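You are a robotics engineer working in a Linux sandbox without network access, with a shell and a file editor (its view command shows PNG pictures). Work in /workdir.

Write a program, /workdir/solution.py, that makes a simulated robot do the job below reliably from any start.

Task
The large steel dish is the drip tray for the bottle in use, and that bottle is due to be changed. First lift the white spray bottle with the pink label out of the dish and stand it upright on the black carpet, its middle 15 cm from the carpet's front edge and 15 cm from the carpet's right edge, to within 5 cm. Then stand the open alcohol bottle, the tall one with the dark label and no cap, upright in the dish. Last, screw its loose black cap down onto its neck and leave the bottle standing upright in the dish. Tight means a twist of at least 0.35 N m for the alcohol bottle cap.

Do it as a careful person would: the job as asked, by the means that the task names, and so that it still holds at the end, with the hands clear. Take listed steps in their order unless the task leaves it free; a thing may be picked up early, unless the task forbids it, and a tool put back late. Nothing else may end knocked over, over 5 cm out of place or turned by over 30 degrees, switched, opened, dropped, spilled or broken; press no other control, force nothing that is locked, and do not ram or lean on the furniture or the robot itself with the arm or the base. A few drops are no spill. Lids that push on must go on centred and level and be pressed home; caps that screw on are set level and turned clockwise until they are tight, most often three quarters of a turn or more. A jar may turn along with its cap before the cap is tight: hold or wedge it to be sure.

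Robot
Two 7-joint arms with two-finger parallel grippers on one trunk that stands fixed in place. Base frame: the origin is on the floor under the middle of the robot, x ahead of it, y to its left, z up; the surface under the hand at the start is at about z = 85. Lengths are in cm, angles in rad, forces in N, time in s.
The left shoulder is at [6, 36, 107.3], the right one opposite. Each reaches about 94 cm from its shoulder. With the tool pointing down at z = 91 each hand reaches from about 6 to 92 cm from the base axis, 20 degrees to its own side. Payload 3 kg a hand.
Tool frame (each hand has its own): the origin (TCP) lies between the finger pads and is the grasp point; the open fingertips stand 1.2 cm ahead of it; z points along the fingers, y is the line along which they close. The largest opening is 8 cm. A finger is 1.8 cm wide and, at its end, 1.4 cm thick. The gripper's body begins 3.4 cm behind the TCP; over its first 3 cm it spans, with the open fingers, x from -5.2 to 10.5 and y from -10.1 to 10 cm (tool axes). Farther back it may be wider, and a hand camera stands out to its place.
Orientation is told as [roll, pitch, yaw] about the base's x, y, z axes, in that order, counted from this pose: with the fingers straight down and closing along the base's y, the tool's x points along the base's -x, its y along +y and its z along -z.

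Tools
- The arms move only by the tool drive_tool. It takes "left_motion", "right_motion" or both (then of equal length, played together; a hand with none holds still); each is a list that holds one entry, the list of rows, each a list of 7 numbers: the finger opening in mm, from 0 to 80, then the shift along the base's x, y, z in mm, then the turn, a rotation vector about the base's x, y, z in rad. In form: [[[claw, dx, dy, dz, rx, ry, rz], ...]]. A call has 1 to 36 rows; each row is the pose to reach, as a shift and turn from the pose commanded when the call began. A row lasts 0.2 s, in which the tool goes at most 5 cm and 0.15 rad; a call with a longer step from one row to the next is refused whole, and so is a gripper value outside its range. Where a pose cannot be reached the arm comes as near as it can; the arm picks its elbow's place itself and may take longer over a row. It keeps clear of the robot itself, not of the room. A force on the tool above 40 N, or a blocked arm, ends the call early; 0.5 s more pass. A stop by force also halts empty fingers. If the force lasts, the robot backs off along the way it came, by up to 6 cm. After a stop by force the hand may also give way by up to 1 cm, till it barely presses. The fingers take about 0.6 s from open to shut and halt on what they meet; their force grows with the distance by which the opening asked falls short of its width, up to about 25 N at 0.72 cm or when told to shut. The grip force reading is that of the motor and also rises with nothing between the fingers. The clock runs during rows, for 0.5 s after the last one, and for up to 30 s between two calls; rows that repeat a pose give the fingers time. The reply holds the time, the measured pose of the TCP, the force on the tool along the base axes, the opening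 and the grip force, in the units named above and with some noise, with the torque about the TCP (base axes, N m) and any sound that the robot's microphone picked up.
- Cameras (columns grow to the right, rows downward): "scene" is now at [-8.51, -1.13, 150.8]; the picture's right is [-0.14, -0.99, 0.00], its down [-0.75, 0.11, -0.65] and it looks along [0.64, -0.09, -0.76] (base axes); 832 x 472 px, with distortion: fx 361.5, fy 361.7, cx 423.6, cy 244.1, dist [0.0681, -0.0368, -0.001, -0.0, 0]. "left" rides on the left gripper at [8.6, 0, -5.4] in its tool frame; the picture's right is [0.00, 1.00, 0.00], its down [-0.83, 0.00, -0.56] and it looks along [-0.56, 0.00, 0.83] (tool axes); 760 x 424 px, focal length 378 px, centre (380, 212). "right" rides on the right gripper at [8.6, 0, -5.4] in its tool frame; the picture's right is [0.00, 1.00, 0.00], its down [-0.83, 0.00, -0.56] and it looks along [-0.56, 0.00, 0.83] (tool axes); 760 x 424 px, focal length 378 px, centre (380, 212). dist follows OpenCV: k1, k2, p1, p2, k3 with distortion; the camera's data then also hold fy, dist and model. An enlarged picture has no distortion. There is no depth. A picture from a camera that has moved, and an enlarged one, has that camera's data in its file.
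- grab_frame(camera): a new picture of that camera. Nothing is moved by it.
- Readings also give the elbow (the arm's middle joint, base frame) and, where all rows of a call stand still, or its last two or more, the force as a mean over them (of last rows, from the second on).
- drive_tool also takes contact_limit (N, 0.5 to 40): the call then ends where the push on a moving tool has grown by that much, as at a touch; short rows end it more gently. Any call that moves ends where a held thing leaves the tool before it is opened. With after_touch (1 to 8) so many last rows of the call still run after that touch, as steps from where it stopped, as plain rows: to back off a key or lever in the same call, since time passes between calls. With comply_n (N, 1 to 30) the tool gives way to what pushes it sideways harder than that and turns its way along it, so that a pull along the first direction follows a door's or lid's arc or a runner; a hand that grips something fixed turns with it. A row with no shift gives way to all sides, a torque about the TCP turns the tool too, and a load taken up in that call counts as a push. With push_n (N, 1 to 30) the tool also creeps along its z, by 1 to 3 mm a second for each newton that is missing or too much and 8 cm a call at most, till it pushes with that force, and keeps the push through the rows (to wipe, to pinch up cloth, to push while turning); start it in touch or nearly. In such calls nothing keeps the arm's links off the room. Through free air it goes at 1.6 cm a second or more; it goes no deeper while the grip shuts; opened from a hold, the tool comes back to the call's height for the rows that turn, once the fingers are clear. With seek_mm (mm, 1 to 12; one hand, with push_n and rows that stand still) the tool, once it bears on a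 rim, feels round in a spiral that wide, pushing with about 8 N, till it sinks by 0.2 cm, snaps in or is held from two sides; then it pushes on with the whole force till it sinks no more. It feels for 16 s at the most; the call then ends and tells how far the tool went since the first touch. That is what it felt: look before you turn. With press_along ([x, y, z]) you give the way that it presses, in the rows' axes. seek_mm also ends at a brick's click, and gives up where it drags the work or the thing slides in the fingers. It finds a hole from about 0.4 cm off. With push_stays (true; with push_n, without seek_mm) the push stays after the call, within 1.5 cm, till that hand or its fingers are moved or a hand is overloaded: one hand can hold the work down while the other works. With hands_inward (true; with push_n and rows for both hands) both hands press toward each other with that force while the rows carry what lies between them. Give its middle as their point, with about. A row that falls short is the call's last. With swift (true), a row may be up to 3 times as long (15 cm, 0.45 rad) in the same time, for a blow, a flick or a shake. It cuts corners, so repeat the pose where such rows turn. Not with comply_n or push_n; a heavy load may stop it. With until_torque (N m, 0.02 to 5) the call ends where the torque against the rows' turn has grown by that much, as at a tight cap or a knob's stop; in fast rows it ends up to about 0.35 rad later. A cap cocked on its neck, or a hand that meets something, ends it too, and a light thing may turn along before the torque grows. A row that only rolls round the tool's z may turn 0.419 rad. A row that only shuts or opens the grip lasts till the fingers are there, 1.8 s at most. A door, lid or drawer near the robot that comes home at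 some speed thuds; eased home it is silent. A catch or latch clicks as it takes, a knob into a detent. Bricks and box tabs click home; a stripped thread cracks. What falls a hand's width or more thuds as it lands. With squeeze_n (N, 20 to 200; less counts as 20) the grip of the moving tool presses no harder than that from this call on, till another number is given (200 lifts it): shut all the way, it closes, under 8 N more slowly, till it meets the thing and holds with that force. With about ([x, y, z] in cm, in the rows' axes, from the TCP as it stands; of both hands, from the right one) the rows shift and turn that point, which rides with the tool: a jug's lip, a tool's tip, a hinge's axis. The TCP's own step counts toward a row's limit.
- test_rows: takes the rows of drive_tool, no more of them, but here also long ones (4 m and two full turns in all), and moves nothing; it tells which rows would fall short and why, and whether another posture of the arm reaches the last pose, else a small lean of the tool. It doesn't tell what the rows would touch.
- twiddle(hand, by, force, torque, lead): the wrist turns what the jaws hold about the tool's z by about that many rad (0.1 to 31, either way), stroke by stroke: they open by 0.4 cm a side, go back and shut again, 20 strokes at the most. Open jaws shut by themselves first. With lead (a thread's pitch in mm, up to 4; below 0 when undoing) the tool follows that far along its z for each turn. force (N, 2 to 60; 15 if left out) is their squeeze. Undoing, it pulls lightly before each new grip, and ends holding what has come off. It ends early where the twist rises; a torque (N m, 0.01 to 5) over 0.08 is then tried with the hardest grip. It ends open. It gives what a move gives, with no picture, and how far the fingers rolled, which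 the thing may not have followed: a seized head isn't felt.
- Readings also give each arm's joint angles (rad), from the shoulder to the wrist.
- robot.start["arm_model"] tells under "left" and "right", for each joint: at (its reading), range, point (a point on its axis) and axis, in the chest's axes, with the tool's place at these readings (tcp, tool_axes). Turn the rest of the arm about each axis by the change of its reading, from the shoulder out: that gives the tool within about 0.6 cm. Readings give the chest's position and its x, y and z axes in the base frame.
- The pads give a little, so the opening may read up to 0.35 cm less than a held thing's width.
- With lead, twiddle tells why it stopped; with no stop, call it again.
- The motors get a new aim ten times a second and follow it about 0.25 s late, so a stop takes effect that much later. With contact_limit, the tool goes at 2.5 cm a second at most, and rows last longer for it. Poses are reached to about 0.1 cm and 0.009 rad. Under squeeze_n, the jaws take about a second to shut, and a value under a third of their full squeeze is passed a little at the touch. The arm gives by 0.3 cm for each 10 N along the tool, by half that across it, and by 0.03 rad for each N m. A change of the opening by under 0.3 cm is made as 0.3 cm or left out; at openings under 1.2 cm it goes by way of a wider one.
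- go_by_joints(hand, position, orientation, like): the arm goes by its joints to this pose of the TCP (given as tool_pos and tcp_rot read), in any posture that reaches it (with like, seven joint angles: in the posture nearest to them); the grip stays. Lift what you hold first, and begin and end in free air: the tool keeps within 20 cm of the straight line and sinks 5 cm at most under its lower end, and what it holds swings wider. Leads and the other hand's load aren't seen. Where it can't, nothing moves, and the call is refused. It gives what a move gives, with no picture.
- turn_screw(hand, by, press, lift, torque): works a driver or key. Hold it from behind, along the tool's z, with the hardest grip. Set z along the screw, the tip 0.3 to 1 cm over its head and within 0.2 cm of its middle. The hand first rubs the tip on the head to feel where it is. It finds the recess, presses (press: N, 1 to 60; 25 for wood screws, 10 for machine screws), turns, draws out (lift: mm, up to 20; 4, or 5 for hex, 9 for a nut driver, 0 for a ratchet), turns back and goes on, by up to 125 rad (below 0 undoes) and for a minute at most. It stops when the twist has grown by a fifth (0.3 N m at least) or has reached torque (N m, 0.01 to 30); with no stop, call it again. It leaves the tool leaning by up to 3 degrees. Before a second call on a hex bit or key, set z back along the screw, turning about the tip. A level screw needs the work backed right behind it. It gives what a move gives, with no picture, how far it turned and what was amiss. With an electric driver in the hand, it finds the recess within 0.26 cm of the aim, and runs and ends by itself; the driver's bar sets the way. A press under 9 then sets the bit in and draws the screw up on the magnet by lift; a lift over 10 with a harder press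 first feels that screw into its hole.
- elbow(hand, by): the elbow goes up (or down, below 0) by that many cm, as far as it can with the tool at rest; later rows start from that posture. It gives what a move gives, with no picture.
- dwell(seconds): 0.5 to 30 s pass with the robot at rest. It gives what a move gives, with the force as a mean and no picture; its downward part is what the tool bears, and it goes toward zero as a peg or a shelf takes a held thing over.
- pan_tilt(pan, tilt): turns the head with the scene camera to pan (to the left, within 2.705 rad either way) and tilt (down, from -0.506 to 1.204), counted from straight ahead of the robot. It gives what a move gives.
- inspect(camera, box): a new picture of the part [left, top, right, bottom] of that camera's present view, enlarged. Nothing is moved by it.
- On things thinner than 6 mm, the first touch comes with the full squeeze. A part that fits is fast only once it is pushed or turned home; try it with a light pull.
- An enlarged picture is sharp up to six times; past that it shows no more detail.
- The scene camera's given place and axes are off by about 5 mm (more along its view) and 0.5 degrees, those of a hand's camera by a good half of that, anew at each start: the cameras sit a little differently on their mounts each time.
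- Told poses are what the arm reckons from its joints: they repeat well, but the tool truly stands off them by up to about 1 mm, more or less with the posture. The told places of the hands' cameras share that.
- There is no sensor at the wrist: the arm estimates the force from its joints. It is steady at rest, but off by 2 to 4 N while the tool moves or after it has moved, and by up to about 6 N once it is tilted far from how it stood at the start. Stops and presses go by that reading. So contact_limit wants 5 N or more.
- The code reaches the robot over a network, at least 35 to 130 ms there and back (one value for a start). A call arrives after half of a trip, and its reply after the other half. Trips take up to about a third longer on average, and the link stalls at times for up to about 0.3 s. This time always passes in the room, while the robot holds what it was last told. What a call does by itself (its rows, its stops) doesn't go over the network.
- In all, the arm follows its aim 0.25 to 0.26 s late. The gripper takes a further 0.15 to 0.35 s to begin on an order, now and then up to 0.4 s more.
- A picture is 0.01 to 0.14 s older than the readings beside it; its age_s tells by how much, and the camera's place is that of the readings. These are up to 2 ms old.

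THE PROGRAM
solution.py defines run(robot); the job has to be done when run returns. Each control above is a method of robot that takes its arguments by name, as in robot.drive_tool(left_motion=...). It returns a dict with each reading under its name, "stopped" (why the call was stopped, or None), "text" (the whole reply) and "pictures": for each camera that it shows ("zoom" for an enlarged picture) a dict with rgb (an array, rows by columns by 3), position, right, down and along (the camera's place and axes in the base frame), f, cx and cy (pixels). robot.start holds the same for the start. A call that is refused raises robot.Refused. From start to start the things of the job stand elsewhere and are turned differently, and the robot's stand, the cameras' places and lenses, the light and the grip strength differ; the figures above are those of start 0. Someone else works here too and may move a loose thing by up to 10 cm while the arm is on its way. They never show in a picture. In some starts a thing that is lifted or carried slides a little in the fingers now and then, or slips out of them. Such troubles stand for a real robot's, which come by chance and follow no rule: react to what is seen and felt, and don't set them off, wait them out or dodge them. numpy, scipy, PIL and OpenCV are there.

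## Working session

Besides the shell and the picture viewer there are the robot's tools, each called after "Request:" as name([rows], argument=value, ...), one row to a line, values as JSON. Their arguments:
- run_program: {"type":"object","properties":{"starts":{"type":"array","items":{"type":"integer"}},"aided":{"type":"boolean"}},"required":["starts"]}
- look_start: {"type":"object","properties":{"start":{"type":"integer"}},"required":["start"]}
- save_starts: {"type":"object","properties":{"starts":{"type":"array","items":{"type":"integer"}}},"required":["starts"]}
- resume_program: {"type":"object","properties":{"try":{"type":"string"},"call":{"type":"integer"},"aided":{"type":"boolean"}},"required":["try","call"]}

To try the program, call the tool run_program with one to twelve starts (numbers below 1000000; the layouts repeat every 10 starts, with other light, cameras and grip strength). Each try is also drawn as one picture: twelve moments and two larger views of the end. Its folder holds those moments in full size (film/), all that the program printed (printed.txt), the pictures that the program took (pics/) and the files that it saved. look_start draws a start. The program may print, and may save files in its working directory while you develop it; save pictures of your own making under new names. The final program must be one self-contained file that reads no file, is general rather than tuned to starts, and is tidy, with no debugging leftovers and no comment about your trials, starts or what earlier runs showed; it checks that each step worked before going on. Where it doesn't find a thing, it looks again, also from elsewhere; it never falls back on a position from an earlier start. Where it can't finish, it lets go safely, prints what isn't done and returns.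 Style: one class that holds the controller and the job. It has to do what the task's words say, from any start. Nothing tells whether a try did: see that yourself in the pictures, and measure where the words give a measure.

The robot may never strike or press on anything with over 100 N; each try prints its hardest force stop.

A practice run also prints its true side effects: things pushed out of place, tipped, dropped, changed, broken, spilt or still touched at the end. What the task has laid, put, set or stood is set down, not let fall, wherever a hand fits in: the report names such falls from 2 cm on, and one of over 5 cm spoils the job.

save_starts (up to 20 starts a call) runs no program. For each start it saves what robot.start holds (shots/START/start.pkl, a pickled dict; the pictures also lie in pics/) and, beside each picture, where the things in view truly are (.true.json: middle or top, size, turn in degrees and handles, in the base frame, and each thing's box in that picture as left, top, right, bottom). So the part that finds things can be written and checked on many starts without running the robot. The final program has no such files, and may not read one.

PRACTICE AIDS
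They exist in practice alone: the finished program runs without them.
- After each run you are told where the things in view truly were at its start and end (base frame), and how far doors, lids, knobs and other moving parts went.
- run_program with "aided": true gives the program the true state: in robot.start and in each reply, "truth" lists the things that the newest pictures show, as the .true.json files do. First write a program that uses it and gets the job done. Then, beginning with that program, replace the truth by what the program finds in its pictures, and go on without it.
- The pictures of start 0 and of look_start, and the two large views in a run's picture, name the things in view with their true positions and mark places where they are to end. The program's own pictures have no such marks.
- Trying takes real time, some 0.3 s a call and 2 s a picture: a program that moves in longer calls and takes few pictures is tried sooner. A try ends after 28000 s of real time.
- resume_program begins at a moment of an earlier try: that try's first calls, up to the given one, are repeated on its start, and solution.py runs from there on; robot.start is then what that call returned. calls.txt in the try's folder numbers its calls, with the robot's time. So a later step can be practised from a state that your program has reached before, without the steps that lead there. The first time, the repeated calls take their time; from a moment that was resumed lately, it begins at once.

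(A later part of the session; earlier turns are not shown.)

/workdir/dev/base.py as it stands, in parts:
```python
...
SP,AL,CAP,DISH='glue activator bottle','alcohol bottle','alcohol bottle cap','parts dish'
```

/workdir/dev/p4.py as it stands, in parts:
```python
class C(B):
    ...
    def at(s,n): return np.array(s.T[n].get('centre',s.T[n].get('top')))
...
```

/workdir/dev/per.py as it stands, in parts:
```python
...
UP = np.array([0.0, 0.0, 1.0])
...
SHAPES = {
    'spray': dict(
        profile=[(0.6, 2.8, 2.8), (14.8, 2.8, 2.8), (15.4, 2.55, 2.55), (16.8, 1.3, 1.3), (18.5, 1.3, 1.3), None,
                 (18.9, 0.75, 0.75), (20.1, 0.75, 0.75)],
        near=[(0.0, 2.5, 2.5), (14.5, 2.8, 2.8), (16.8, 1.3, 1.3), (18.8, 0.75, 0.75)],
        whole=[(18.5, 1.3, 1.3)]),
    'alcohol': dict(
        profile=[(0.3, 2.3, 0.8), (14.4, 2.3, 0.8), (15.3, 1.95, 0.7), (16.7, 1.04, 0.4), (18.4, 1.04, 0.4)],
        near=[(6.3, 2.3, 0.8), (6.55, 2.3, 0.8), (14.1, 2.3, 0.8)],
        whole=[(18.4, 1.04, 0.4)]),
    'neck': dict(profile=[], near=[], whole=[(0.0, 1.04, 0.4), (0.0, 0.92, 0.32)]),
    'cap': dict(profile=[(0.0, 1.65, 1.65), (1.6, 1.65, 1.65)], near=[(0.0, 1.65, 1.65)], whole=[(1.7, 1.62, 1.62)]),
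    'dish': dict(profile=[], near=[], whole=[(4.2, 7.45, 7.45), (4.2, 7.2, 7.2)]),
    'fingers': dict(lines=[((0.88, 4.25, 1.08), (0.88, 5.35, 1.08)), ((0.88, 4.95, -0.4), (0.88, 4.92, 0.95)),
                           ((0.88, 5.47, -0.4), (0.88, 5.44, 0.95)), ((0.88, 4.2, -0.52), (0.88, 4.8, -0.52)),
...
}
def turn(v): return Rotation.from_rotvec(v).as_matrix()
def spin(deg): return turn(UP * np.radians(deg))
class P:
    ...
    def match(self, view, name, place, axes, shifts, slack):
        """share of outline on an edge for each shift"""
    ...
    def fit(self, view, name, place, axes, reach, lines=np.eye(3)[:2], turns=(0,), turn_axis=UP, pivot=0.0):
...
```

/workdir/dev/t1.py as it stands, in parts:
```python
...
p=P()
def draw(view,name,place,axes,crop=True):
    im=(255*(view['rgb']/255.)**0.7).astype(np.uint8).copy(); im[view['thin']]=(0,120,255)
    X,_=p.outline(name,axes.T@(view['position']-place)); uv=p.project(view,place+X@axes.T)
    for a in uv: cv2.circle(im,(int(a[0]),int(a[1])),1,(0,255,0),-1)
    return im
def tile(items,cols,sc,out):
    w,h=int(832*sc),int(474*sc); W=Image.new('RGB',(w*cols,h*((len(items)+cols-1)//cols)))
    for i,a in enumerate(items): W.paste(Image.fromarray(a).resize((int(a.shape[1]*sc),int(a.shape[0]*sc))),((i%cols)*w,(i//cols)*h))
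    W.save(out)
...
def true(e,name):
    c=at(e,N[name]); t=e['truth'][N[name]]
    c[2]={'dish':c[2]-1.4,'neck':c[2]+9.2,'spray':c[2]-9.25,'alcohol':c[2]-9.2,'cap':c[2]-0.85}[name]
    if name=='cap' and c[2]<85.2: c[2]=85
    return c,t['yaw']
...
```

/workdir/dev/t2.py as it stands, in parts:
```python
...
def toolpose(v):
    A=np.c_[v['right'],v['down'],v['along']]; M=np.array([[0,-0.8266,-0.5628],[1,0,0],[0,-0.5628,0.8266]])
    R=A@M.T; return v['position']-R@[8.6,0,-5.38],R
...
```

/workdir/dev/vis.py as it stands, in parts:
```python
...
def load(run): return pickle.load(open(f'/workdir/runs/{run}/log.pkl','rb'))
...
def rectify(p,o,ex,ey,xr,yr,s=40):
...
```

View /tmp/m.png

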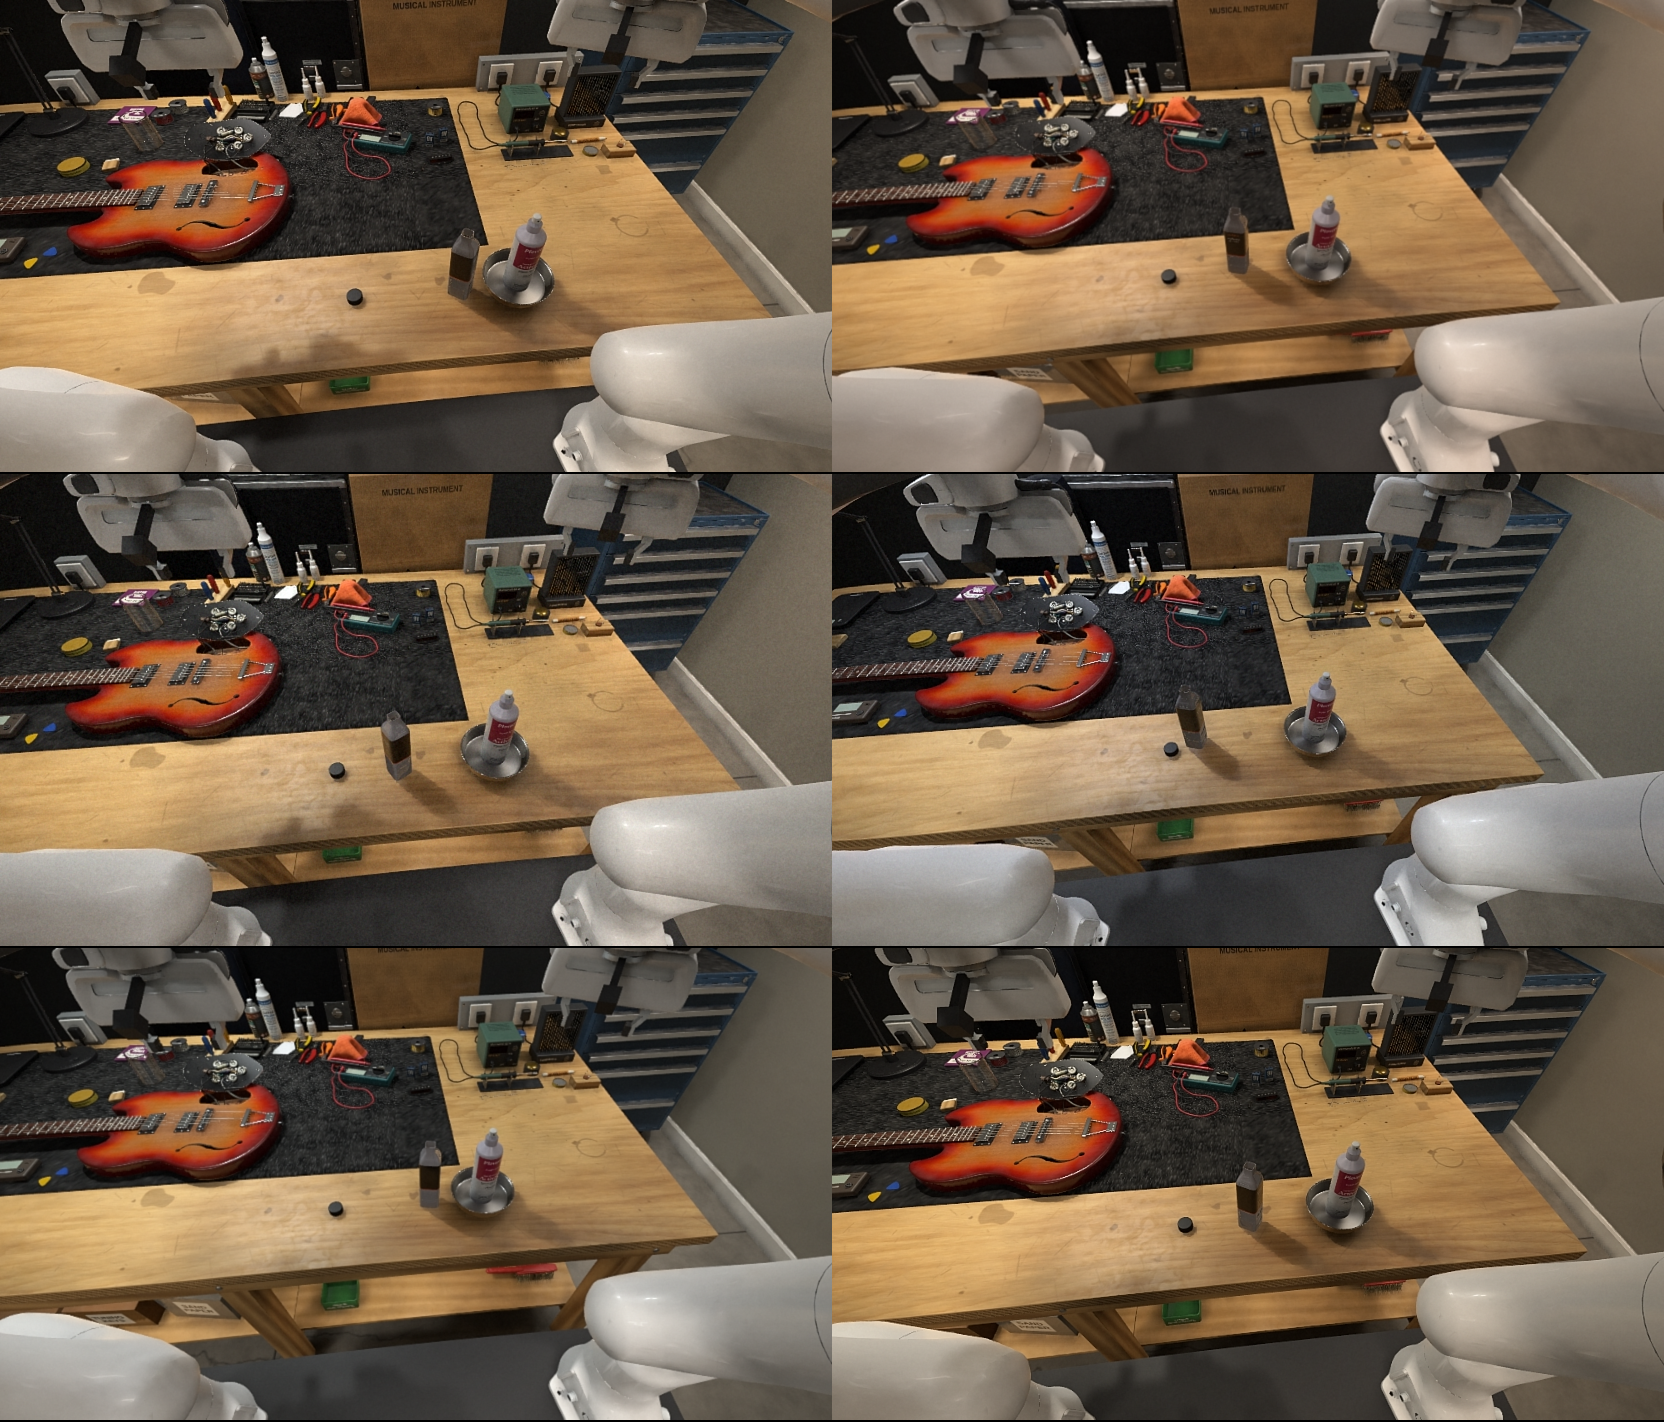

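```bash
cd /workdir/dev; python - <<'E'
import re
s=open('per.py').read()
a=s.index("    'fingers': dict("); b=s.index("}\ndef turn")
s=s[:a]+"""    'fingers': dict(lines=[((0.88, 4.25, 1.0), (0.88, 5.35, 1.02)), ((0.88, 4.97, -0.4), (0.88, 4.94, 0.95)),
                           ((0.88, 5.47, -0.4), (0.88, 5.44, 0.95)), ((0.88, 4.2, -0.52), (0.88, 4.8, -0.52)),
                           ((0.88, 4.95, -0.72), (0.88, 5.46, -1.51)), ((0.88, 5.7, -0.68), (0.88, 6.2, -1.45)),
                           ((0.75, 4.84, -0.55), (-0.4, 4.82, -0.55))]),
"""+s[b:]
open('per.py','w').write(s)
E
cat > t3.py <<'E'
from t2 import *
def cal(L,h):
    es=[get(L,'far_'+SP),get(L,'near_'+AL)] if h=='right' else [get(L,'far_'+CAP),get(L,'neck',2)]
    d=[]
    for e in es:
        o,R=toolpose(e['pic']); pl,_,sc=p.fit(e['pic'],'fingers',o,R,1.0,lines=R.T); d.append(R.T@(pl-o))
    return np.mean(d,0)
try: CAL=pickle.load(open('/tmp/cal.pkl','rb'))
except Exception:
    CAL=[{h:cal(L,h) for h in('left','right')} for L in Ls]; pickle.dump(CAL,open('/tmp/cal.pkl','wb'))
def corrected(i,e):
    v=dict(e['pic'])
    if e['cam']!='scene':
        o,R=toolpose(v); v['position']=v['position']-R@CAL[i][e['cam']]
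    return v
if __name__=='__main__':
  for h in('left','right'): print(h,np.array([c[h] for c in CAL]).T)
  ims=[]; rng=np.random.default_rng(0)
  for tag,k,name in [('far_'+SP,0,'spray'),('far_'+SP,0,'dish'),('near_'+SP,0,'spray'),('at_'+SP,0,'spray'),('far_'+AL,0,'alcohol'),('near_'+AL,0,'alcohol'),('at_'+AL,0,'alcohol'),('neck',1,'neck'),('neck',2,'neck'),('neck',3,'neck'),('far_'+CAP,0,'cap'),('near_'+CAP,0,'cap')]:
    res=[]; t0=time.time()
    for i,L in enumerate(Ls):
        e=get(L,tag,k); c,yaw=true(e,name); R=2.5 if name!='neck' else 0.9
        g=c+np.r_[rng.uniform(-1,1,2)*R*0.3,0]; v=corrected(i,e)
        pl,rot,sc=p.fit(v,name,g,spin(yaw if name=='neck' else 0),R,turns=np.arange(0,90,7.5) if name=='alcohol' else (0,))
        dy=(np.degrees(np.arctan2(rot[1,0],rot[0,0]))-yaw+45)%90-45
        d=c-v['position']; d[2]=0; d/=np.linalg.norm(d)
        res.append([(pl-c)@d,(pl-c)@np.cross(UP,d),dy,sc])
        if L is Ls[int(sys.argv[1])]: ims.append(draw(v,name,pl,rot))
    res=np.array(res); print(tag,k,name,round((time.time()-t0)/10,2),'\n  range',res[:,0],'\n  lat',res[:,1],'\n  score',res[:,3],*(('\n  yaw',res[:,2]) if name=='alcohol' else ()))
  tile(ims,3,0.75,'/tmp/m.png')
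E
rm -f /tmp/cal.pkl; python t3.py 2
```

```text
left [[ 0.41 -0.28  0.02 -0.22  0.05 -0.02  0.08 -0.16 -0.75  0.01]
 [-0.14 -0.21 -0.22  0.05  0.26 -0.36 -0.13  0.21 -0.1   0.02]
 [-0.21  0.66 -0.52 -0.03 -0.04  0.52 -0.51  0.29  0.4   0.09]]
right [[ 0.42 -0.2  -0.22 -0.15 -0.31 -0.45  0.48  0.28  0.08 -0.02]
 [ 0.14 -0.16 -0.27 -0.29  0.21  0.05  0.12 -0.11 -0.34 -0.25]
 [-0.05  0.29 -0.32  0.11  0.13  0.02 -0.81 -0.49 -0.2  -0.18]]
far_glue activator bottle 0 spray 0.04 
  range [-0.15 -0.14 -0.12  0.02 -0.31 -0.05 -0.14 -0.2   0.03 -0.14] 
  lat [-0.09 -0.   -0.06  0.18 -0.04  0.   -0.07 -0.05 -0.05  0.01] 
  score [0.59 0.53 0.53 0.5  0.51 0.49 0.53 0.54 0.51 0.52]
far_glue activator bottle 0 dish 0.01 
  range [-0.09 -0.04 -0.08  0.14 -0.04  0.   -0.07 -0.07  0.11  0.  ] 
  lat [ 0.05  0.09 -0.    0.21  0.07 -0.   -0.06 -0.06  0.03  0.03] 
  score [0.6  0.55 0.59 0.54 0.55 0.59 0.56 0.61 0.55 0.55]
near_glue activator bottle 0 spray 0.14 
  range [ 0.25 -0.2  -0.09 -0.09 -0.13 -0.21  0.23  0.21  0.14 -0.19] 
  lat [ 0.02  0.01 -0.03  0.13 -0.04  0.    0.02  0.06 -0.07  0.04] 
  score [0.53 0.51 0.5  0.48 0.5  0.48 0.57 0.53 0.51 0.53]
at_glue activator bottle 0 spray 0.15 
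  range [-0.35  0.07 -0.08 -0.02 -0.01 -0.12 -0.22 -0.17  0.14 -0.06] 
  lat [-0.12  0.05 -0.09  0.1  -0.01  0.07  0.07  0.05 -0.03 -0.01] 
  score [0.26 0.32 0.46 0.46 0.41 0.4  0.33 0.34 0.46 0.45]
far_alcohol bottle 0 alcohol 0.36 
  range [0.61 0.5  0.29 0.56 0.6  0.6  0.61 0.53 0.75 0.74] 
  lat [-0.09  0.01 -0.12  0.14  0.04  0.01 -0.11 -0.04  0.04  0.07] 
  score [0.71 0.68 0.71 0.69 0.69 0.71 0.68 0.75 0.7  0.74] 
  yaw [ 0.59 -0.41 -1.41 -0.34  0.16  0.47 -1.81  1.06 -0.09  0.41]
near_alcohol bottle 0 alcohol 0.4 
  range [0.34 0.24 0.17 0.14 0.53 0.3  0.11 0.21 0.37 0.51] 
  lat [ 0.    0.01 -0.12  0.31  0.28  0.09  0.13 -0.03  0.06 -0.12] 
  score [0.62 0.63 0.63 0.59 0.58 0.64 0.56 0.68 0.58 0.58] 
  yaw [  3.88  -0.88  -1.41   9.03  17.5    2.34   8.5    0.59   0.38 -16.94]
at_alcohol bottle 0 alcohol 0.52 
  range [-0.4  -0.43  0.22 -0.52 -0.33  0.3  -0.03  0.4   0.11 -0.45] 
  lat [ 0.13 -0.19 -0.17 -0.18 -0.15 -0.02 -0.14  0.09  0.09  0.37] 
  score [0.47 0.48 0.49 0.46 0.51 0.52 0.3  0.38 0.36 0.4 ] 
  yaw [ 32.94 -28.06   0.   -28.94 -35.    -0.94 -14.47  10.91  29.91  37.91]
neck 1 neck 0.11 
  range [ 0.08  0.02 -0.   -0.01 -0.09 -0.11 -0.09 -0.22 -0.1  -0.1 ] 
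  lat [ 0.07  0.18 -0.06 -0.07  0.07 -0.06  0.04  0.   -0.03  0.11] 
  score [0.68 0.79 0.76 0.72 0.76 0.77 0.76 0.77 0.78 0.79]
neck 2 neck 0.01 
  range [ 0.06  0.09 -0.05 -0.07  0.1  -0.1   0.08 -0.06 -0.1  -0.03] 
  lat [ 0.06 -0.   -0.02 -0.1  -0.01  0.11  0.08  0.13 -0.05  0.11] 
  score [0.66 0.82 0.8  0.79 0.75 0.81 0.81 0.89 0.72 0.85]
neck 3 neck 0.11 
  range [ 0.05 -0.19 -0.09 -0.02 -0.16 -0.05 -0.07  0.04 -0.05 -0.07] 
  lat [ 0.02  0.09  0.06  0.01 -0.05  0.07 -0.09  0.01 -0.06  0.04] 
  score [0.71 0.84 0.63 0.81 0.75 0.7  0.85 0.83 0.73 0.83]
far_alcohol bottle cap 0 cap 0.02 
  range [ 0.14  0.07 -0.07 -0.01 -0.02 -0.05  0.01 -0.06 -0.06 -0.  ] 
  lat [-0.03 -0.02 -0.01 -0.13  0.01  0.04  0.04  0.1  -0.02  0.15] 
  score [0.86 0.88 0.89 0.9  0.87 0.89 0.88 0.9  0.88 0.88]
near_alcohol bottle cap 0 cap 0.12 
  range [ 0.07  0.04 -0.07 -0.01 -0.03 -0.08 -0.05 -0.1  -0.06 -0.02] 
  lat [-0.03  0.01 -0.02 -0.1   0.03  0.02  0.06  0.09  0.01  0.1 ] 
  score [0.82 0.85 0.86 0.83 0.82 0.88 0.84 0.84 0.88 0.83]
```

View /tmp/m.png

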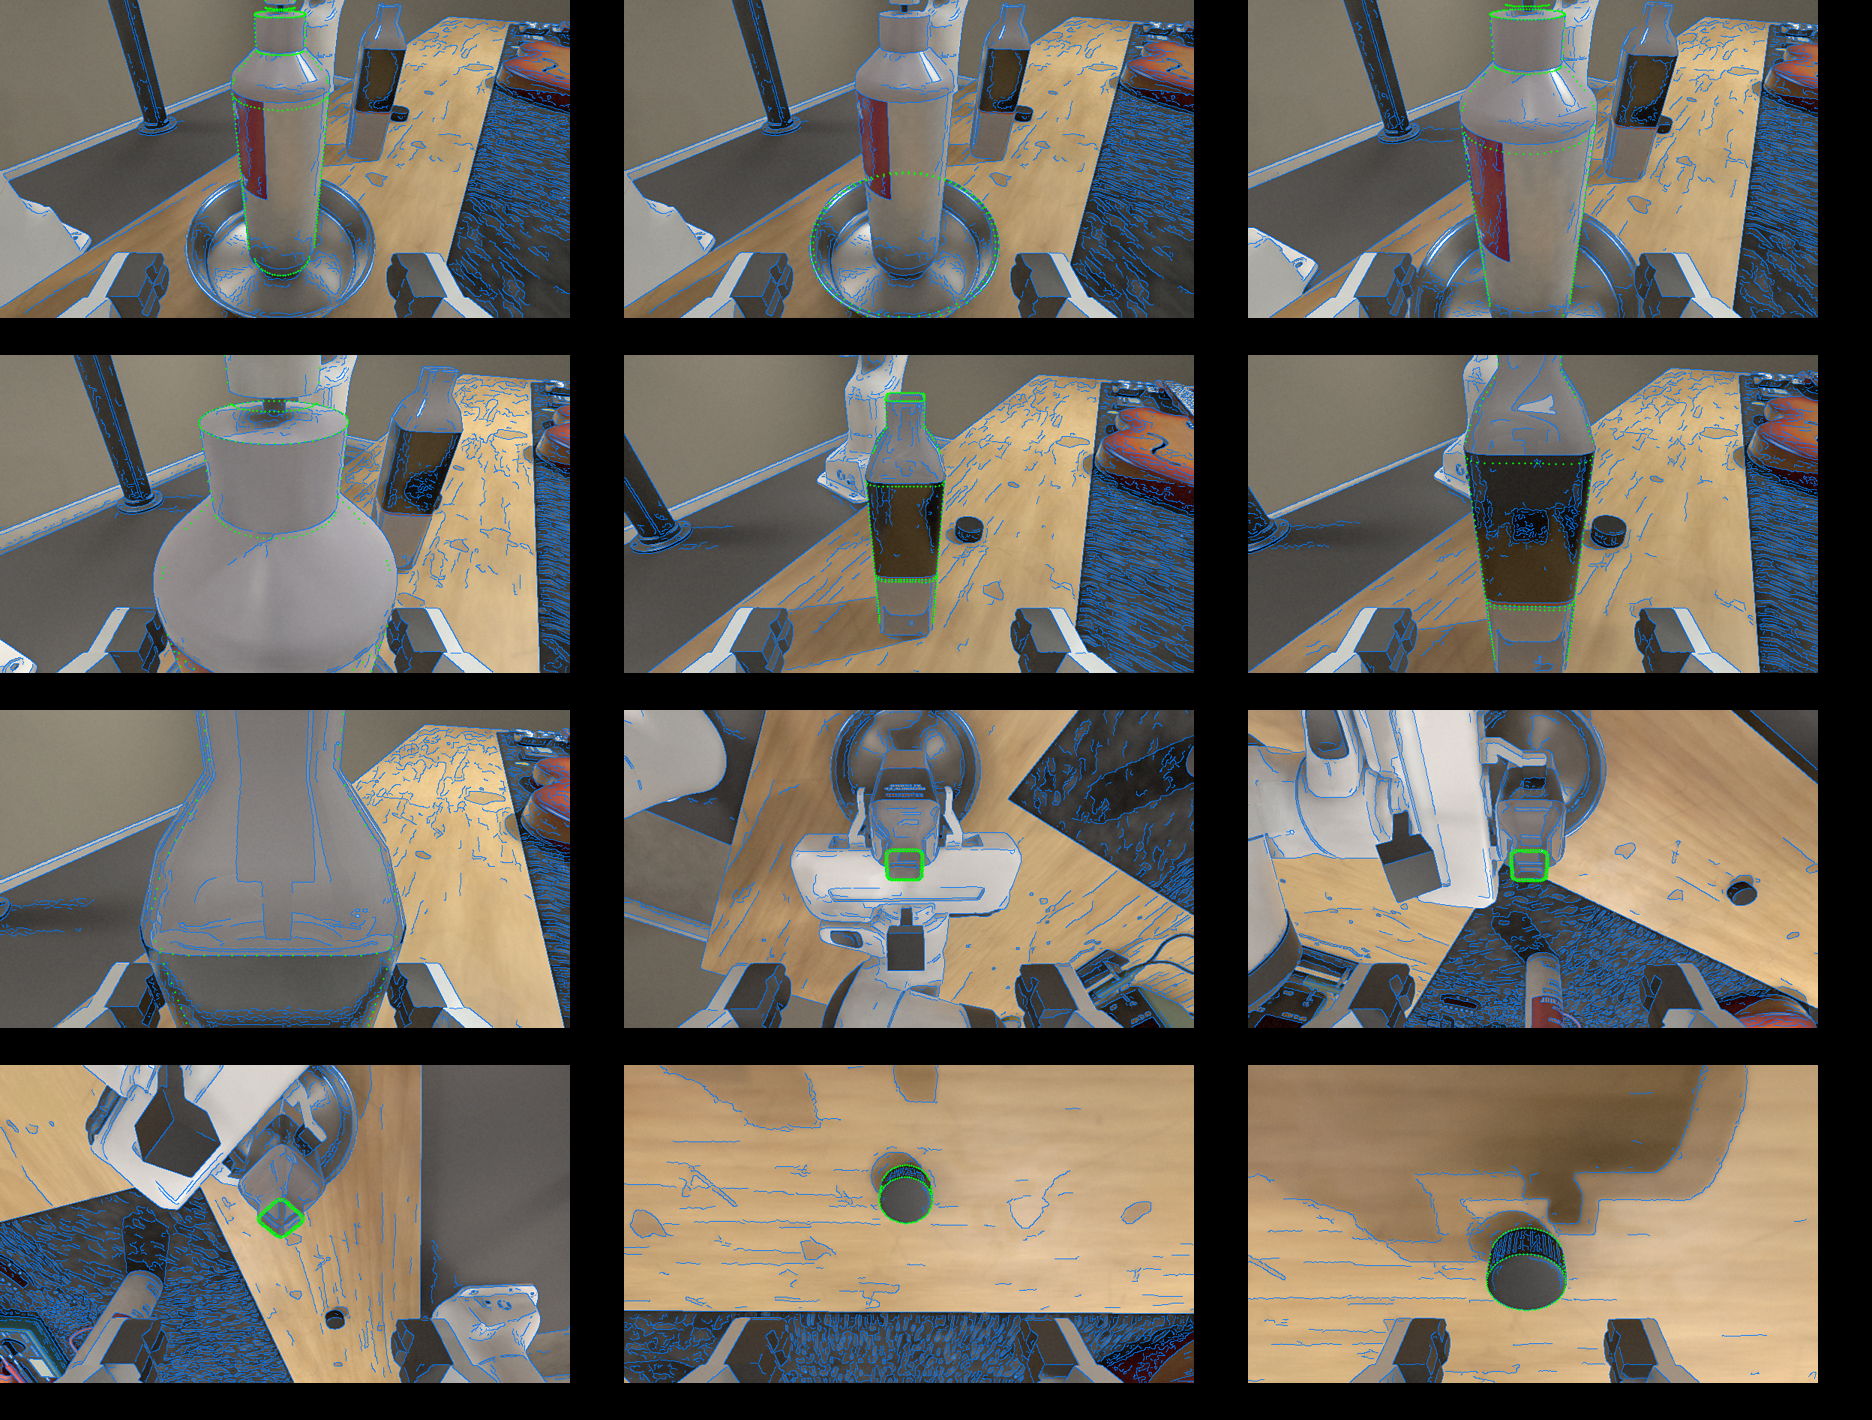

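```bash
cd /workdir/dev; cat > t4.py <<'E'
from t3 import *
def data(name,tags):
    D=[]
    for i,L in enumerate(Ls):
        for tag in tags:
            e=get(L,tag); c,yaw=true(e,name)
            if (e['truth'][N[name]].get('tilt') or 0)>0.5: continue
            D.append((corrected(i,e),c,spin(yaw)))
    return D
def score(shape,D):
    per.SHAPES['t']=shape; out=[]
    for v,c,R in D:
        try: out.append(p.match(v,'t',c,R,np.zeros((1,3)),2.5)[0])
        except ValueError: pass
    return np.mean(out)
which=sys.argv[1]
if which=='al':
    D=data('alcohol',['far_'+AL,'near_'+AL,'at_'+AL])
    for z0 in (0.0,6.3,6.55,14.1):
      for half in (2.3,) if z0 else (2.0,2.15,2.3):
        zs=np.arange(z0-.5,z0+.51,.05); s=[score(dict(near=[(z,half,0.8)],whole=[]),D) for z in zs]; print('ring',half,dict(zip(zs.round(2).tolist(),np.round(s,2).tolist())))
    for cr in (0.5,0.7,0.9,1.1):
        print('corner',cr,[round(score(dict(profile=[(0.5,h,cr),(14.3,h,cr)]),D),2) for h in (2.2,2.25,2.3,2.35,2.4)])
    for z in (14.5,14.8,15.1,15.4,15.7,16,16.3,16.6):
        pass
    best=np.array([14.4,15.3,1.95,16.7,1.04,18.4]); mk=lambda b:dict(profile=[(b[0],2.3,.8),(b[1],b[2],b[2]*.35),(b[3],b[4],b[4]*.35),(b[5],b[4],b[4]*.35)],whole=[(b[5],b[4],b[4]*.35)])
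    sb=score(mk(best),D)
    for st in (0.2,0.1,0.05):
      for it in range(2):
        for j in range(6):
            for d in(-st,st):
                b=best.copy(); b[j]+=d*(0.5 if j in(2,4) else 1); s=score(mk(b),D)
                if s>sb: sb,best=s,b
      print(sb,best)
else:
    D=data('spray',['far_'+SP,'near_'+SP,'at_'+SP])
    for z0,half in ((0,2.5),(0.5,2.8),(14.6,2.8),(16.8,1.3),(18.5,1.3),(18.9,.75)):
        zs=np.arange(z0-.6,z0+.61,.1); s=[score(dict(near=[(z,half,half)],whole=[]),D) for z in zs]; print('ring',half,dict(zip(zs.round(2).tolist(),np.round(s,2).tolist())))
    print('body',[round(score(dict(profile=[(0.6,h,h),(14.3,h,h)]),D),2) for h in (2.7,2.75,2.8,2.85,2.9)])
    print('collar',[round(score(dict(profile=[(16.8,h,h),(18.4,h,h)]),D),2) for h in (1.15,1.2,1.25,1.3,1.35)])
    print('button',[round(score(dict(profile=[(19,h,h),(20,h,h)]),D),2) for h in (.6,.65,.7,.75,.8,.85)])
E
python t4.py al; python t4.py sp
```

```text
ring 2.0 {-0.5: 0.3, -0.45: 0.33, -0.4: 0.34, -0.35: 0.36, -0.3: 0.37, -0.25: 0.38, -0.2: 0.4, -0.15: 0.38, -0.1: 0.38, -0.05: 0.35, -0.0: 0.33, 0.05: 0.31, 0.1: 0.28, 0.15: 0.25, 0.2: 0.23, 0.25: 0.21, 0.3: 0.19, 0.35: 0.19, 0.4: 0.18, 0.45: 0.18, 0.5: 0.18}
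ring 2.15 {-0.5: 0.19, -0.45: 0.2, -0.4: 0.23, -0.35: 0.26, -0.3: 0.29, -0.25: 0.31, -0.2: 0.34, -0.15: 0.36, -0.1: 0.39, -0.05: 0.4, -0.0: 0.41, 0.05: 0.41, 0.1: 0.42, 0.15: 0.4, 0.2: 0.39, 0.25: 0.36, 0.3: 0.33, 0.35: 0.31, 0.4: 0.28, 0.45: 0.25, 0.5: 0.23}
ring 2.3 {-0.5: 0.11, -0.45: 0.12, -0.4: 0.12, -0.35: 0.13, -0.3: 0.13, -0.25: 0.14, -0.2: 0.16, -0.15: 0.18, -0.1: 0.21, -0.05: 0.24, -0.0: 0.28, 0.05: 0.3, 0.1: 0.33, 0.15: 0.34, 0.2: 0.37, 0.25: 0.39, 0.3: 0.4, 0.35: 0.4, 0.4: 0.39, 0.45: 0.39, 0.5: 0.36}
ring 2.3 {5.8: 0.1, 5.85: 0.11, 5.9: 0.12, 5.95: 0.13, 6.0: 0.15, 6.05: 0.16, 6.1: 0.17, 6.15: 0.18, 6.2: 0.19, 6.25: 0.19, 6.3: 0.18, 6.35: 0.19, 6.4: 0.21, 6.45: 0.21, 6.5: 0.23, 6.55: 0.26, 6.6: 0.27, 6.65: 0.3, 6.7: 0.34, 6.75: 0.4, 6.8: 0.48}
ring 2.3 {6.05: 0.16, 6.1: 0.17, 6.15: 0.18, 6.2: 0.19, 6.25: 0.19, 6.3: 0.18, 6.35: 0.19, 6.4: 0.21, 6.45: 0.21, 6.5: 0.23, 6.55: 0.26, 6.6: 0.27, 6.65: 0.3, 6.7: 0.34, 6.75: 0.4, 6.8: 0.48, 6.85: 0.52, 6.9: 0.53, 6.95: 0.51, 7.0: 0.51, 7.05: 0.52}
ring 2.3 {13.6: 0.13, 13.65: 0.12, 13.7: 0.13, 13.75: 0.13, 13.8: 0.15, 13.85: 0.15, 13.9: 0.14, 13.95: 0.14, 14.0: 0.15, 14.05: 0.15, 14.1: 0.14, 14.15: 0.13, 14.2: 0.13, 14.25: 0.14, 14.3: 0.19, 14.35: 0.27, 14.4: 0.43, 14.45: 0.61, 14.5: 0.68, 14.55: 0.59, 14.6: 0.44}
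corner 0.5 [np.float64(0.62), np.float64(0.53), np.float64(0.39), np.float64(0.28), np.float64(0.19)]
corner 0.7 [np.float64(0.63), np.float64(0.6), np.float64(0.5), np.float64(0.35), np.float64(0.24)]
corner 0.9 [np.float64(0.6), np.float64(0.64), np.float64(0.59), np.float64(0.47), np.float64(0.31)]
corner 1.1 [np.float64(0.55), np.float64(0.62), np.float64(0.63), np.float64(0.56), np.float64(0.43)]
0.49768198793737556 [14.   15.5   1.95 16.9   0.94 18.4 ]
0.5035086209601617 [14.1  15.5   1.95 16.9   0.99 18.4 ]
0.515815399311207 [14.2  15.55  1.95 16.9   0.97 18.45]
ring 2.5 {-0.6: 0.25, -0.5: 0.25, -0.4: 0.25, -0.3: 0.26, -0.2: 0.26, -0.1: 0.27, -0.0: 0.25, 0.1: 0.22, 0.2: 0.19, 0.3: 0.16, 0.4: 0.17, 0.5: 0.18, 0.6: 0.2}
ring 2.8 {-0.1: 0.23, 0.0: 0.25, 0.1: 0.28, 0.2: 0.31, 0.3: 0.36, 0.4: 0.39, 0.5: 0.38, 0.6: 0.36, 0.7: 0.33, 0.8: 0.32, 0.9: 0.3, 1.0: 0.3, 1.1: 0.32}
ring 2.8 {14.0: 0.12, 14.1: 0.12, 14.2: 0.13, 14.3: 0.14, 14.4: 0.16, 14.5: 0.19, 14.6: 0.26, 14.7: 0.44, 14.8: 0.7, 14.9: 0.59, 15.0: 0.3, 15.1: 0.18, 15.2: 0.19}
ring 1.3 {16.2: 0.01, 16.3: 0.02, 16.4: 0.03, 16.5: 0.05, 16.6: 0.09, 16.7: 0.19, 16.8: 0.54, 16.9: 0.69, 17.0: 0.28, 17.1: 0.1, 17.2: 0.06, 17.3: 0.04, 17.4: 0.03}
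ring 1.3 {17.9: 0.02, 18.0: 0.03, 18.1: 0.03, 18.2: 0.06, 18.3: 0.12, 18.4: 0.43, 18.5: 0.56, 18.6: 0.27, 18.7: 0.3, 18.8: 0.2, 18.9: 0.14, 19.0: 0.16, 19.1: 0.12}
ring 0.75 {18.3: 0.39, 18.4: 0.52, 18.5: 0.4, 18.6: 0.36, 18.7: 0.33, 18.8: 0.17, 18.9: 0.24, 19.0: 0.26, 19.1: 0.05, 19.2: 0.02, 19.3: 0.01, 19.4: 0.0, 19.5: 0.0}
body [np.float64(0.48), np.float64(0.54), np.float64(0.6), np.float64(0.61), np.float64(0.52)]
collar [np.float64(0.32), np.float64(0.45), np.float64(0.62), np.float64(0.67), np.float64(0.59)]
button [np.float64(0.07), np.float64(0.11), np.float64(0.13), np.float64(0.13), np.float64(0.12), np.float64(0.11)]
```

```bash
cd /workdir/dev; cat > /tmp/a.py <<'E'
import sys; sys.path.insert(0,'/workdir/dev')
from t3 import *
ims=[]
for i,tag,name in ((2,'far_'+SP,'spray'),(2,'near_'+SP,'spray'),(2,'at_'+SP,'spray'),(2,'far_'+AL,'alcohol'),(2,'near_'+AL,'alcohol'),(2,'at_'+AL,'alcohol'),(3,'z_'+SP,'spray'),(3,'z_'+AL,'alcohol')):
    e=get(Ls[i],tag); c,yaw=true(e,name); v=corrected(i,e); d=c-v['position']; d[2]=0; d/=np.linalg.norm(d)
    if e['cam']=='scene': c,_,_=p.fit(v,name,c,spin(yaw),2.5)
    ims.append(rectify(v,c,np.cross(d,UP),UP,(-3.5,3.5),(-2,22),s=36))
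Image.fromarray(np.hstack(ims)).save('/tmp/m.png')
E
python /tmp/a.py
```

```text
(no output)
```

View /tmp/m.png

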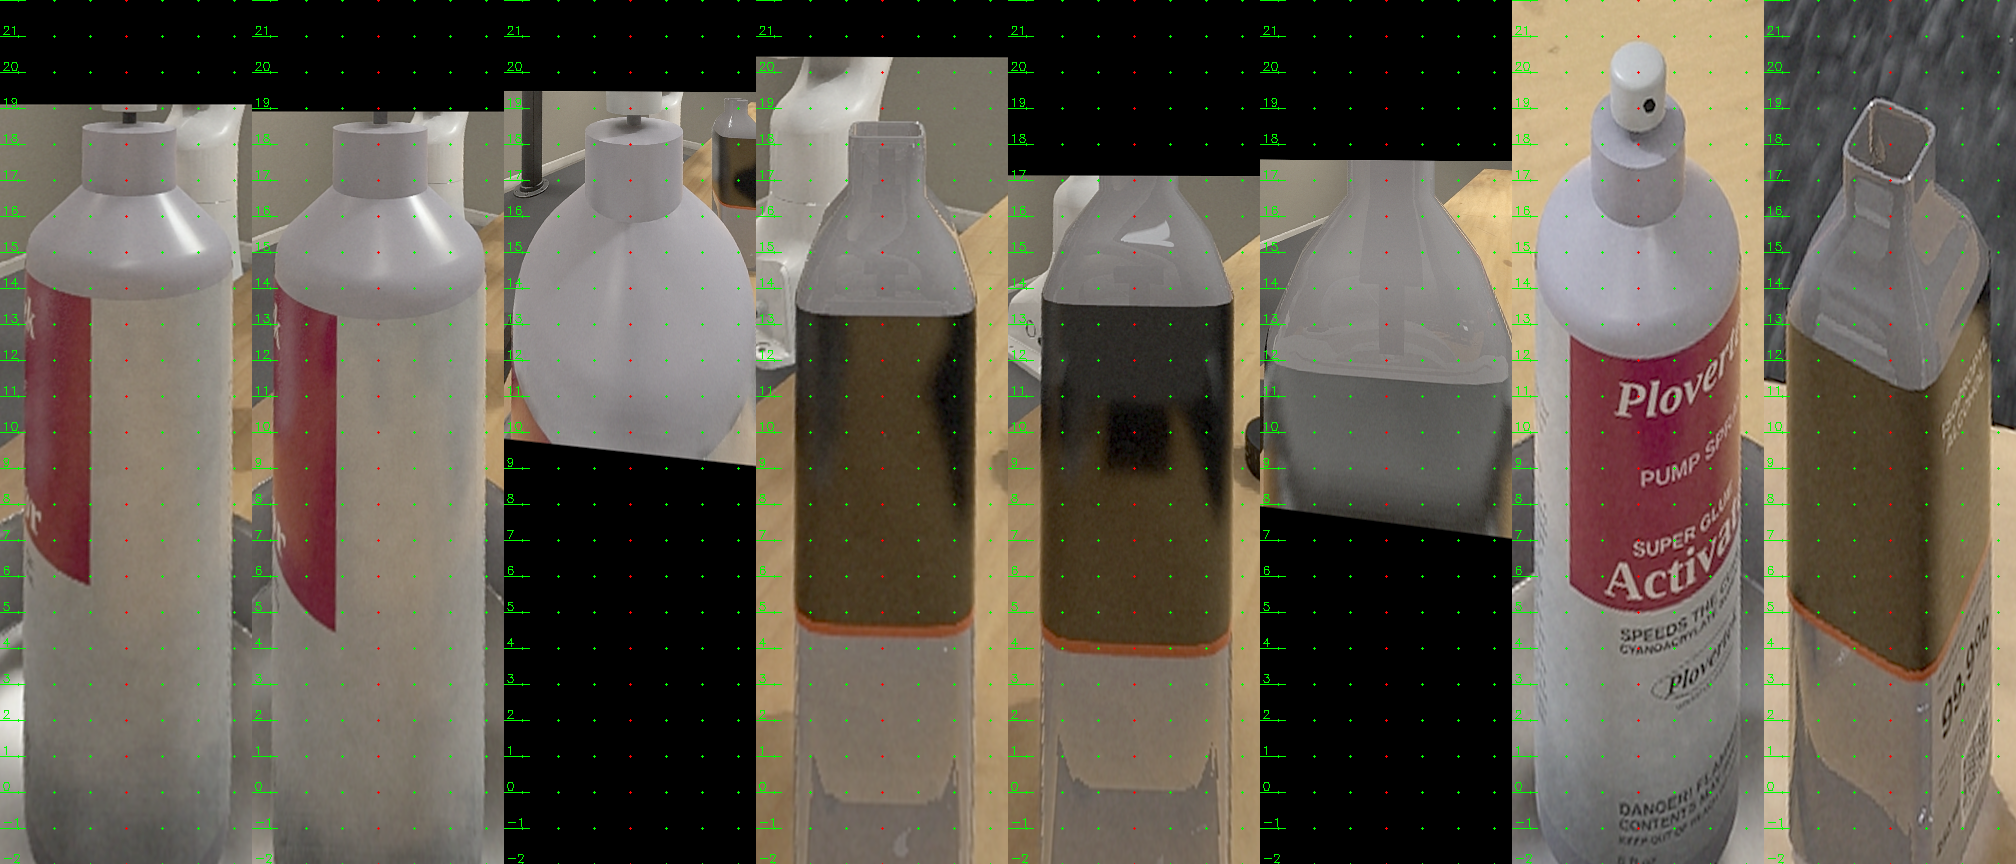

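```bash
cd /workdir/dev; python - <<'E'
s=open('per.py').read()
a=s.index("    'spray': dict("); b=s.index("    'neck': dict")
s=s[:a]+"""    'spray': dict(
        profile=[(0.5, 2.82, 2.82), (14.8, 2.82, 2.82), (15.5, 2.55, 2.55), (16.87, 1.33, 1.33), (18.47, 1.33, 1.33), None,
                 (19.0, 0.75, 0.75), (20.2, 0.75, 0.75)],
        near=[(0.4, 2.8, 2.8), (14.82, 2.82, 2.82), (16.87, 1.33, 1.33), (19.0, 0.75, 0.75)],
        whole=[(18.47, 1.33, 1.33)]),
    'alcohol': dict(
        profile=[(0.3, 2.28, 1.0), (14.4, 2.28, 1.0), (15.5, 1.95, 0.85), (16.9, 1.0, 0.42), (18.4, 1.0, 0.42)],
        near=[(6.85, 2.28, 1.0), (7.1, 2.28, 1.0), (14.5, 2.28, 1.0)],
        whole=[(18.4, 1.02, 0.42)]),
"""+s[b:]
open('per.py','w').write(s)
E
python t3.py 2 | grep -A4 -E "spray|alcohol [0-9]" | grep -v -E "dish|neck" | head -40
cat > t5.py <<'E'
from t3 import *
ims=[]
for tag,name in (('lift_'+SP,'spray'),('carried_'+SP,'spray'),('lift_'+AL,'alcohol'),('stood_'+AL,'alcohol')):
    for i,L in enumerate(Ls):
        e=[x for x in L if x['tag']==tag and x['cam']=='right'][0]; v=corrected(i,e); c,yaw=true(e,name); o,R=e['right']; t0=time.time()
        h=11.1 if name=='spray' else 9.3
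        az=np.degrees(np.arctan2(R[1,2],R[0,2]))
        pl,rot,sc=p.fit(v,name,o-[0,0,h+2.0],spin(az),(3.5,1.2),lines=np.array([UP,R[:,2]]),turns=np.arange(-16,17,4),turn_axis=R[:,1],pivot=h+2)
        mid=pl+rot[:,2]*9.22; d=mid-at(e,N[name])
        print(tag,i+1,'true drop',round(o[2]-h-c[2],2),'err up/fwd',round(d[2],2),round(d@R[:,2],2),'tilt',round(np.degrees(np.arcsin(rot[:,2]@R[:,2])),1),e['truth'][N[name]]['tilt'],'score',round(sc,2),'yaw',round((yaw-az+45)%90-45),round(time.time()-t0,2))
        if i in (0,7,9): ims.append(draw(v,name,pl,rot))
tile(ims,3,0.7,'/tmp/m.png')
E
python t5.py
```

```text
far_glue activator bottle 0 spray 0.16 
  range [-0.07  0.02  0.02  0.25 -0.    0.01 -0.09 -0.05  0.22  0.01] 
  lat [-0.1   0.   -0.06  0.19 -0.04 -0.   -0.07 -0.06 -0.05  0.01] 
  score [0.74 0.72 0.69 0.63 0.68 0.69 0.7  0.72 0.6  0.72]
--
near_glue activator bottle 0 spray 0.15 
  range [-0.04 -0.02  0.05  0.14  0.01 -0.03  0.08 -0.03  0.22  0.09] 
  lat [-0.08  0.   -0.06  0.12 -0.06  0.01 -0.01 -0.04 -0.06  0.06] 
  score [0.72 0.73 0.7  0.62 0.68 0.63 0.63 0.71 0.61 0.66]
at_glue activator bottle 0 spray 0.15 
  range [-0.02  0.01  0.01  0.07  0.08 -0.01 -0.03 -0.02  0.09  0.05] 
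  lat [-0.04  0.06 -0.08  0.11 -0.01  0.07  0.04  0.01 -0.05 -0.01] 
  score [0.47 0.45 0.58 0.55 0.56 0.5  0.56 0.54 0.55 0.53]
far_alcohol bottle 0 alcohol 0.37 
  range [-0.   -0.05 -0.01  0.01  0.06  0.06  0.07 -0.06  0.18  0.16] 
  lat [-0.1   0.02 -0.11  0.14  0.04 -0.02 -0.11 -0.06  0.03  0.08] 
  score [0.75 0.74 0.79 0.71 0.75 0.77 0.75 0.78 0.71 0.7 ] 
  yaw [ 0.12  0.06 -0.94 -0.34  0.16 -0.   -0.88  1.06 -0.56 -0.06]
near_alcohol bottle 0 alcohol 0.48 
  range [-0.03 -0.06 -0.08 -0.04  0.06  0.02  0.04 -0.04  0.13  0.1 ] 
  lat [-0.05  0.02 -0.07  0.13  0.07  0.06 -0.05 -0.01  0.05  0.05] 
  score [0.74 0.78 0.78 0.76 0.78 0.78 0.76 0.78 0.66 0.73] 
  yaw [ 0.12  0.06  0.47 -0.34  0.16 -0.    0.06  1.06 -1.03 -0.06]
at_alcohol bottle 0 alcohol 0.52 
  range [-0.03 -0.1  -0.12 -0.08  0.04 -0.05 -0.06 -0.03  0.09 -0.38] 
  lat [-0.1   0.01 -0.17  0.02  0.04  0.11  0.07  0.06 -0.06 -0.15] 
  score [0.51 0.55 0.47 0.52 0.51 0.52 0.39 0.43 0.43 0.4 ] 
  yaw [  0.12  -0.41   0.    -0.34  -0.78  -0.47  -0.41   0.12  -0.09 -31.94]
lift_glue activator bottle 1 true drop -0.02 err up/fwd -0.12 -0.04 tilt 0.3 0 score 0.6 yaw -35 0.41
lift_glue activator bottle 2 true drop 0.06 err up/fwd -0.19 -0.14 tilt 1.8 0 score 0.62 yaw -35 0.34
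lift_glue activator bottle 3 true drop -0.04 err up/fwd -0.17 -0.26 tilt 2.2 0 score 0.55 yaw -35 0.27
lift_glue activator bottle 4 true drop 0.03 err up/fwd -0.08 -0.03 tilt 1.0 0 score 0.58 yaw -35 0.27
lift_glue activator bottle 5 true drop 0.06 err up/fwd -0.09 0.03 tilt 0.5 0 score 0.62 yaw -35 0.28
lift_glue activator bottle 6 true drop -0.01 err up/fwd -0.15 -0.02 tilt 0.2 0 score 0.37 yaw -35 0.26
lift_glue activator bottle 7 true drop -0.06 err up/fwd -0.1 -0.11 tilt 0.2 0 score 0.5 yaw -35 0.26
lift_glue activator bottle 8 true drop 2.71 err up/fwd -0.24 0.1 tilt -0.2 0 score 0.48 yaw -34 0.27
lift_glue activator bottle 9 true drop 0.06 err up/fwd -0.05 -0.11 tilt 1.6 0 score 0.49 yaw -35 0.27
lift_glue activator bottle 10 true drop 0.0 err up/fwd -0.15 -0.08 tilt 1.5 0 score 0.58 yaw -35 0.27
carried_glue activator bottle 1 true drop 0.01 err up/fwd -0.12 -0.04 tilt 0.2 0 score 0.6 yaw -34 0.29
carried_glue activator bottle 2 true drop 0.0 err up/fwd -0.14 0.04 tilt -0.1 0 score 0.52 yaw -35 0.28
carried_glue activator bottle 3 true drop -0.03 err up/fwd -0.1 -0.13 tilt 0.1 0 score 0.41 yaw -35 0.28
carried_glue activator bottle 4 true drop 0.02 err up/fwd -0.06 -0.09 tilt 0.4 0 score 0.5 yaw -36 0.28
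carried_glue activator bottle 5 true drop 0.04 err up/fwd -0.07 0.11 tilt 0.2 0 score 0.45 yaw -35 0.28
carried_glue activator bottle 6 true drop -0.02 err up/fwd -0.15 0.1 tilt -0.8 0 score 0.37 yaw -35 0.27
carried_glue activator bottle 7 true drop -0.05 err up/fwd -0.07 -0.08 tilt 0.1 0 score 0.45 yaw -35 0.35
carried_glue activator bottle 8 true drop 2.79 err up/fwd -0.17 0.23 tilt -1.0 0 score 0.47 yaw -35 0.31
carried_glue activator bottle 9 true drop 0.22 err up/fwd -0.04 0.34 tilt -0.1 1 score 0.34 yaw -31 0.37
carried_glue activator bottle 10 true drop 1.05 err up/fwd 2.28 0.77 tilt -10.7 0 score 0.24 yaw -27 0.3
lift_alcohol bottle 1 true drop 3.38 err up/fwd 0.08 -0.02 tilt -0.7 1 score 0.68 yaw 0 0.21
lift_alcohol bottle 2 true drop -0.04 err up/fwd -0.04 -0.25 tilt 2.1 0 score 0.55 yaw 0 0.2
lift_alcohol bottle 3 true drop -0.02 err up/fwd 0.32 0.92 tilt -10.0 0 score 0.44 yaw 0 0.19
lift_alcohol bottle 4 true drop 0.05 err up/fwd 0.05 -0.26 tilt 0.8 0 score 0.53 yaw 0 0.2
lift_alcohol bottle 5 true drop 0.07 err up/fwd -0.05 -0.22 tilt 2.5 1 score 0.52 yaw 0 0.28
lift_alcohol bottle 6 true drop 0.11 err up/fwd -0.15 -0.46 tilt 4.8 0 score 0.51 yaw 0 0.24
lift_alcohol bottle 7 true drop -0.01 err up/fwd -4.89 0.09 tilt -15.8 0 score 0.39 yaw 0 0.27
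lift_alcohol bottle 8 true drop -0.05 err up/fwd -0.13 -0.39 tilt 3.8 0 score 0.46 yaw 0 0.36
lift_alcohol bottle 9 true drop 3.61 err up/fwd 0.16 -0.03 tilt -0.3 1 score 0.72 yaw 0 0.36
lift_alcohol bottle 10 true drop -0.02 err up/fwd 0.07 -0.2 tilt 1.1 0 score 0.53 yaw 0 0.24
stood_alcohol bottle 1 true drop 3.36 err up/fwd 0.02 -0.04 tilt -0.0 0 score 0.54 yaw 0 0.35
stood_alcohol bottle 2 true drop 0.03 err up/fwd -0.43 0.55 tilt -1.0 0 score 0.4 yaw -1 0.3
stood_alcohol bottle 3 true drop -0.05 err up/fwd -0.22 0.05 tilt 0.8 0 score 0.42 yaw 0 0.33
stood_alcohol bottle 4 true drop 0.08 err up/fwd 0.0 0.75 tilt -6.0 0 score 0.48 yaw 0 0.32
stood_alcohol bottle 5 true drop 0.03 err up/fwd 0.03 -0.13 tilt 0.9 0 score 0.56 yaw 0 0.32
stood_alcohol bottle 6 true drop 0.05 err up/fwd -0.17 -0.5 tilt 4.5 0 score 0.51 yaw -1 0.32
stood_alcohol bottle 7 true drop 0.03 err up/fwd -4.95 -0.06 tilt -21.8 0 score 0.45 yaw 0 0.29
stood_alcohol bottle 8 true drop -0.02 err up/fwd 0.04 -0.08 tilt -0.2 0 score 0.41 yaw 0 0.33
stood_alcohol bottle 9 true drop 3.95 err up/fwd 0.0 -0.13 tilt 2.3 0 score 0.61 yaw 0 0.32
stood_alcohol bottle 10 true drop -0.08 err up/fwd -0.06 -0.16 tilt 1.4 0 score 0.5 yaw 0 0.32
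```

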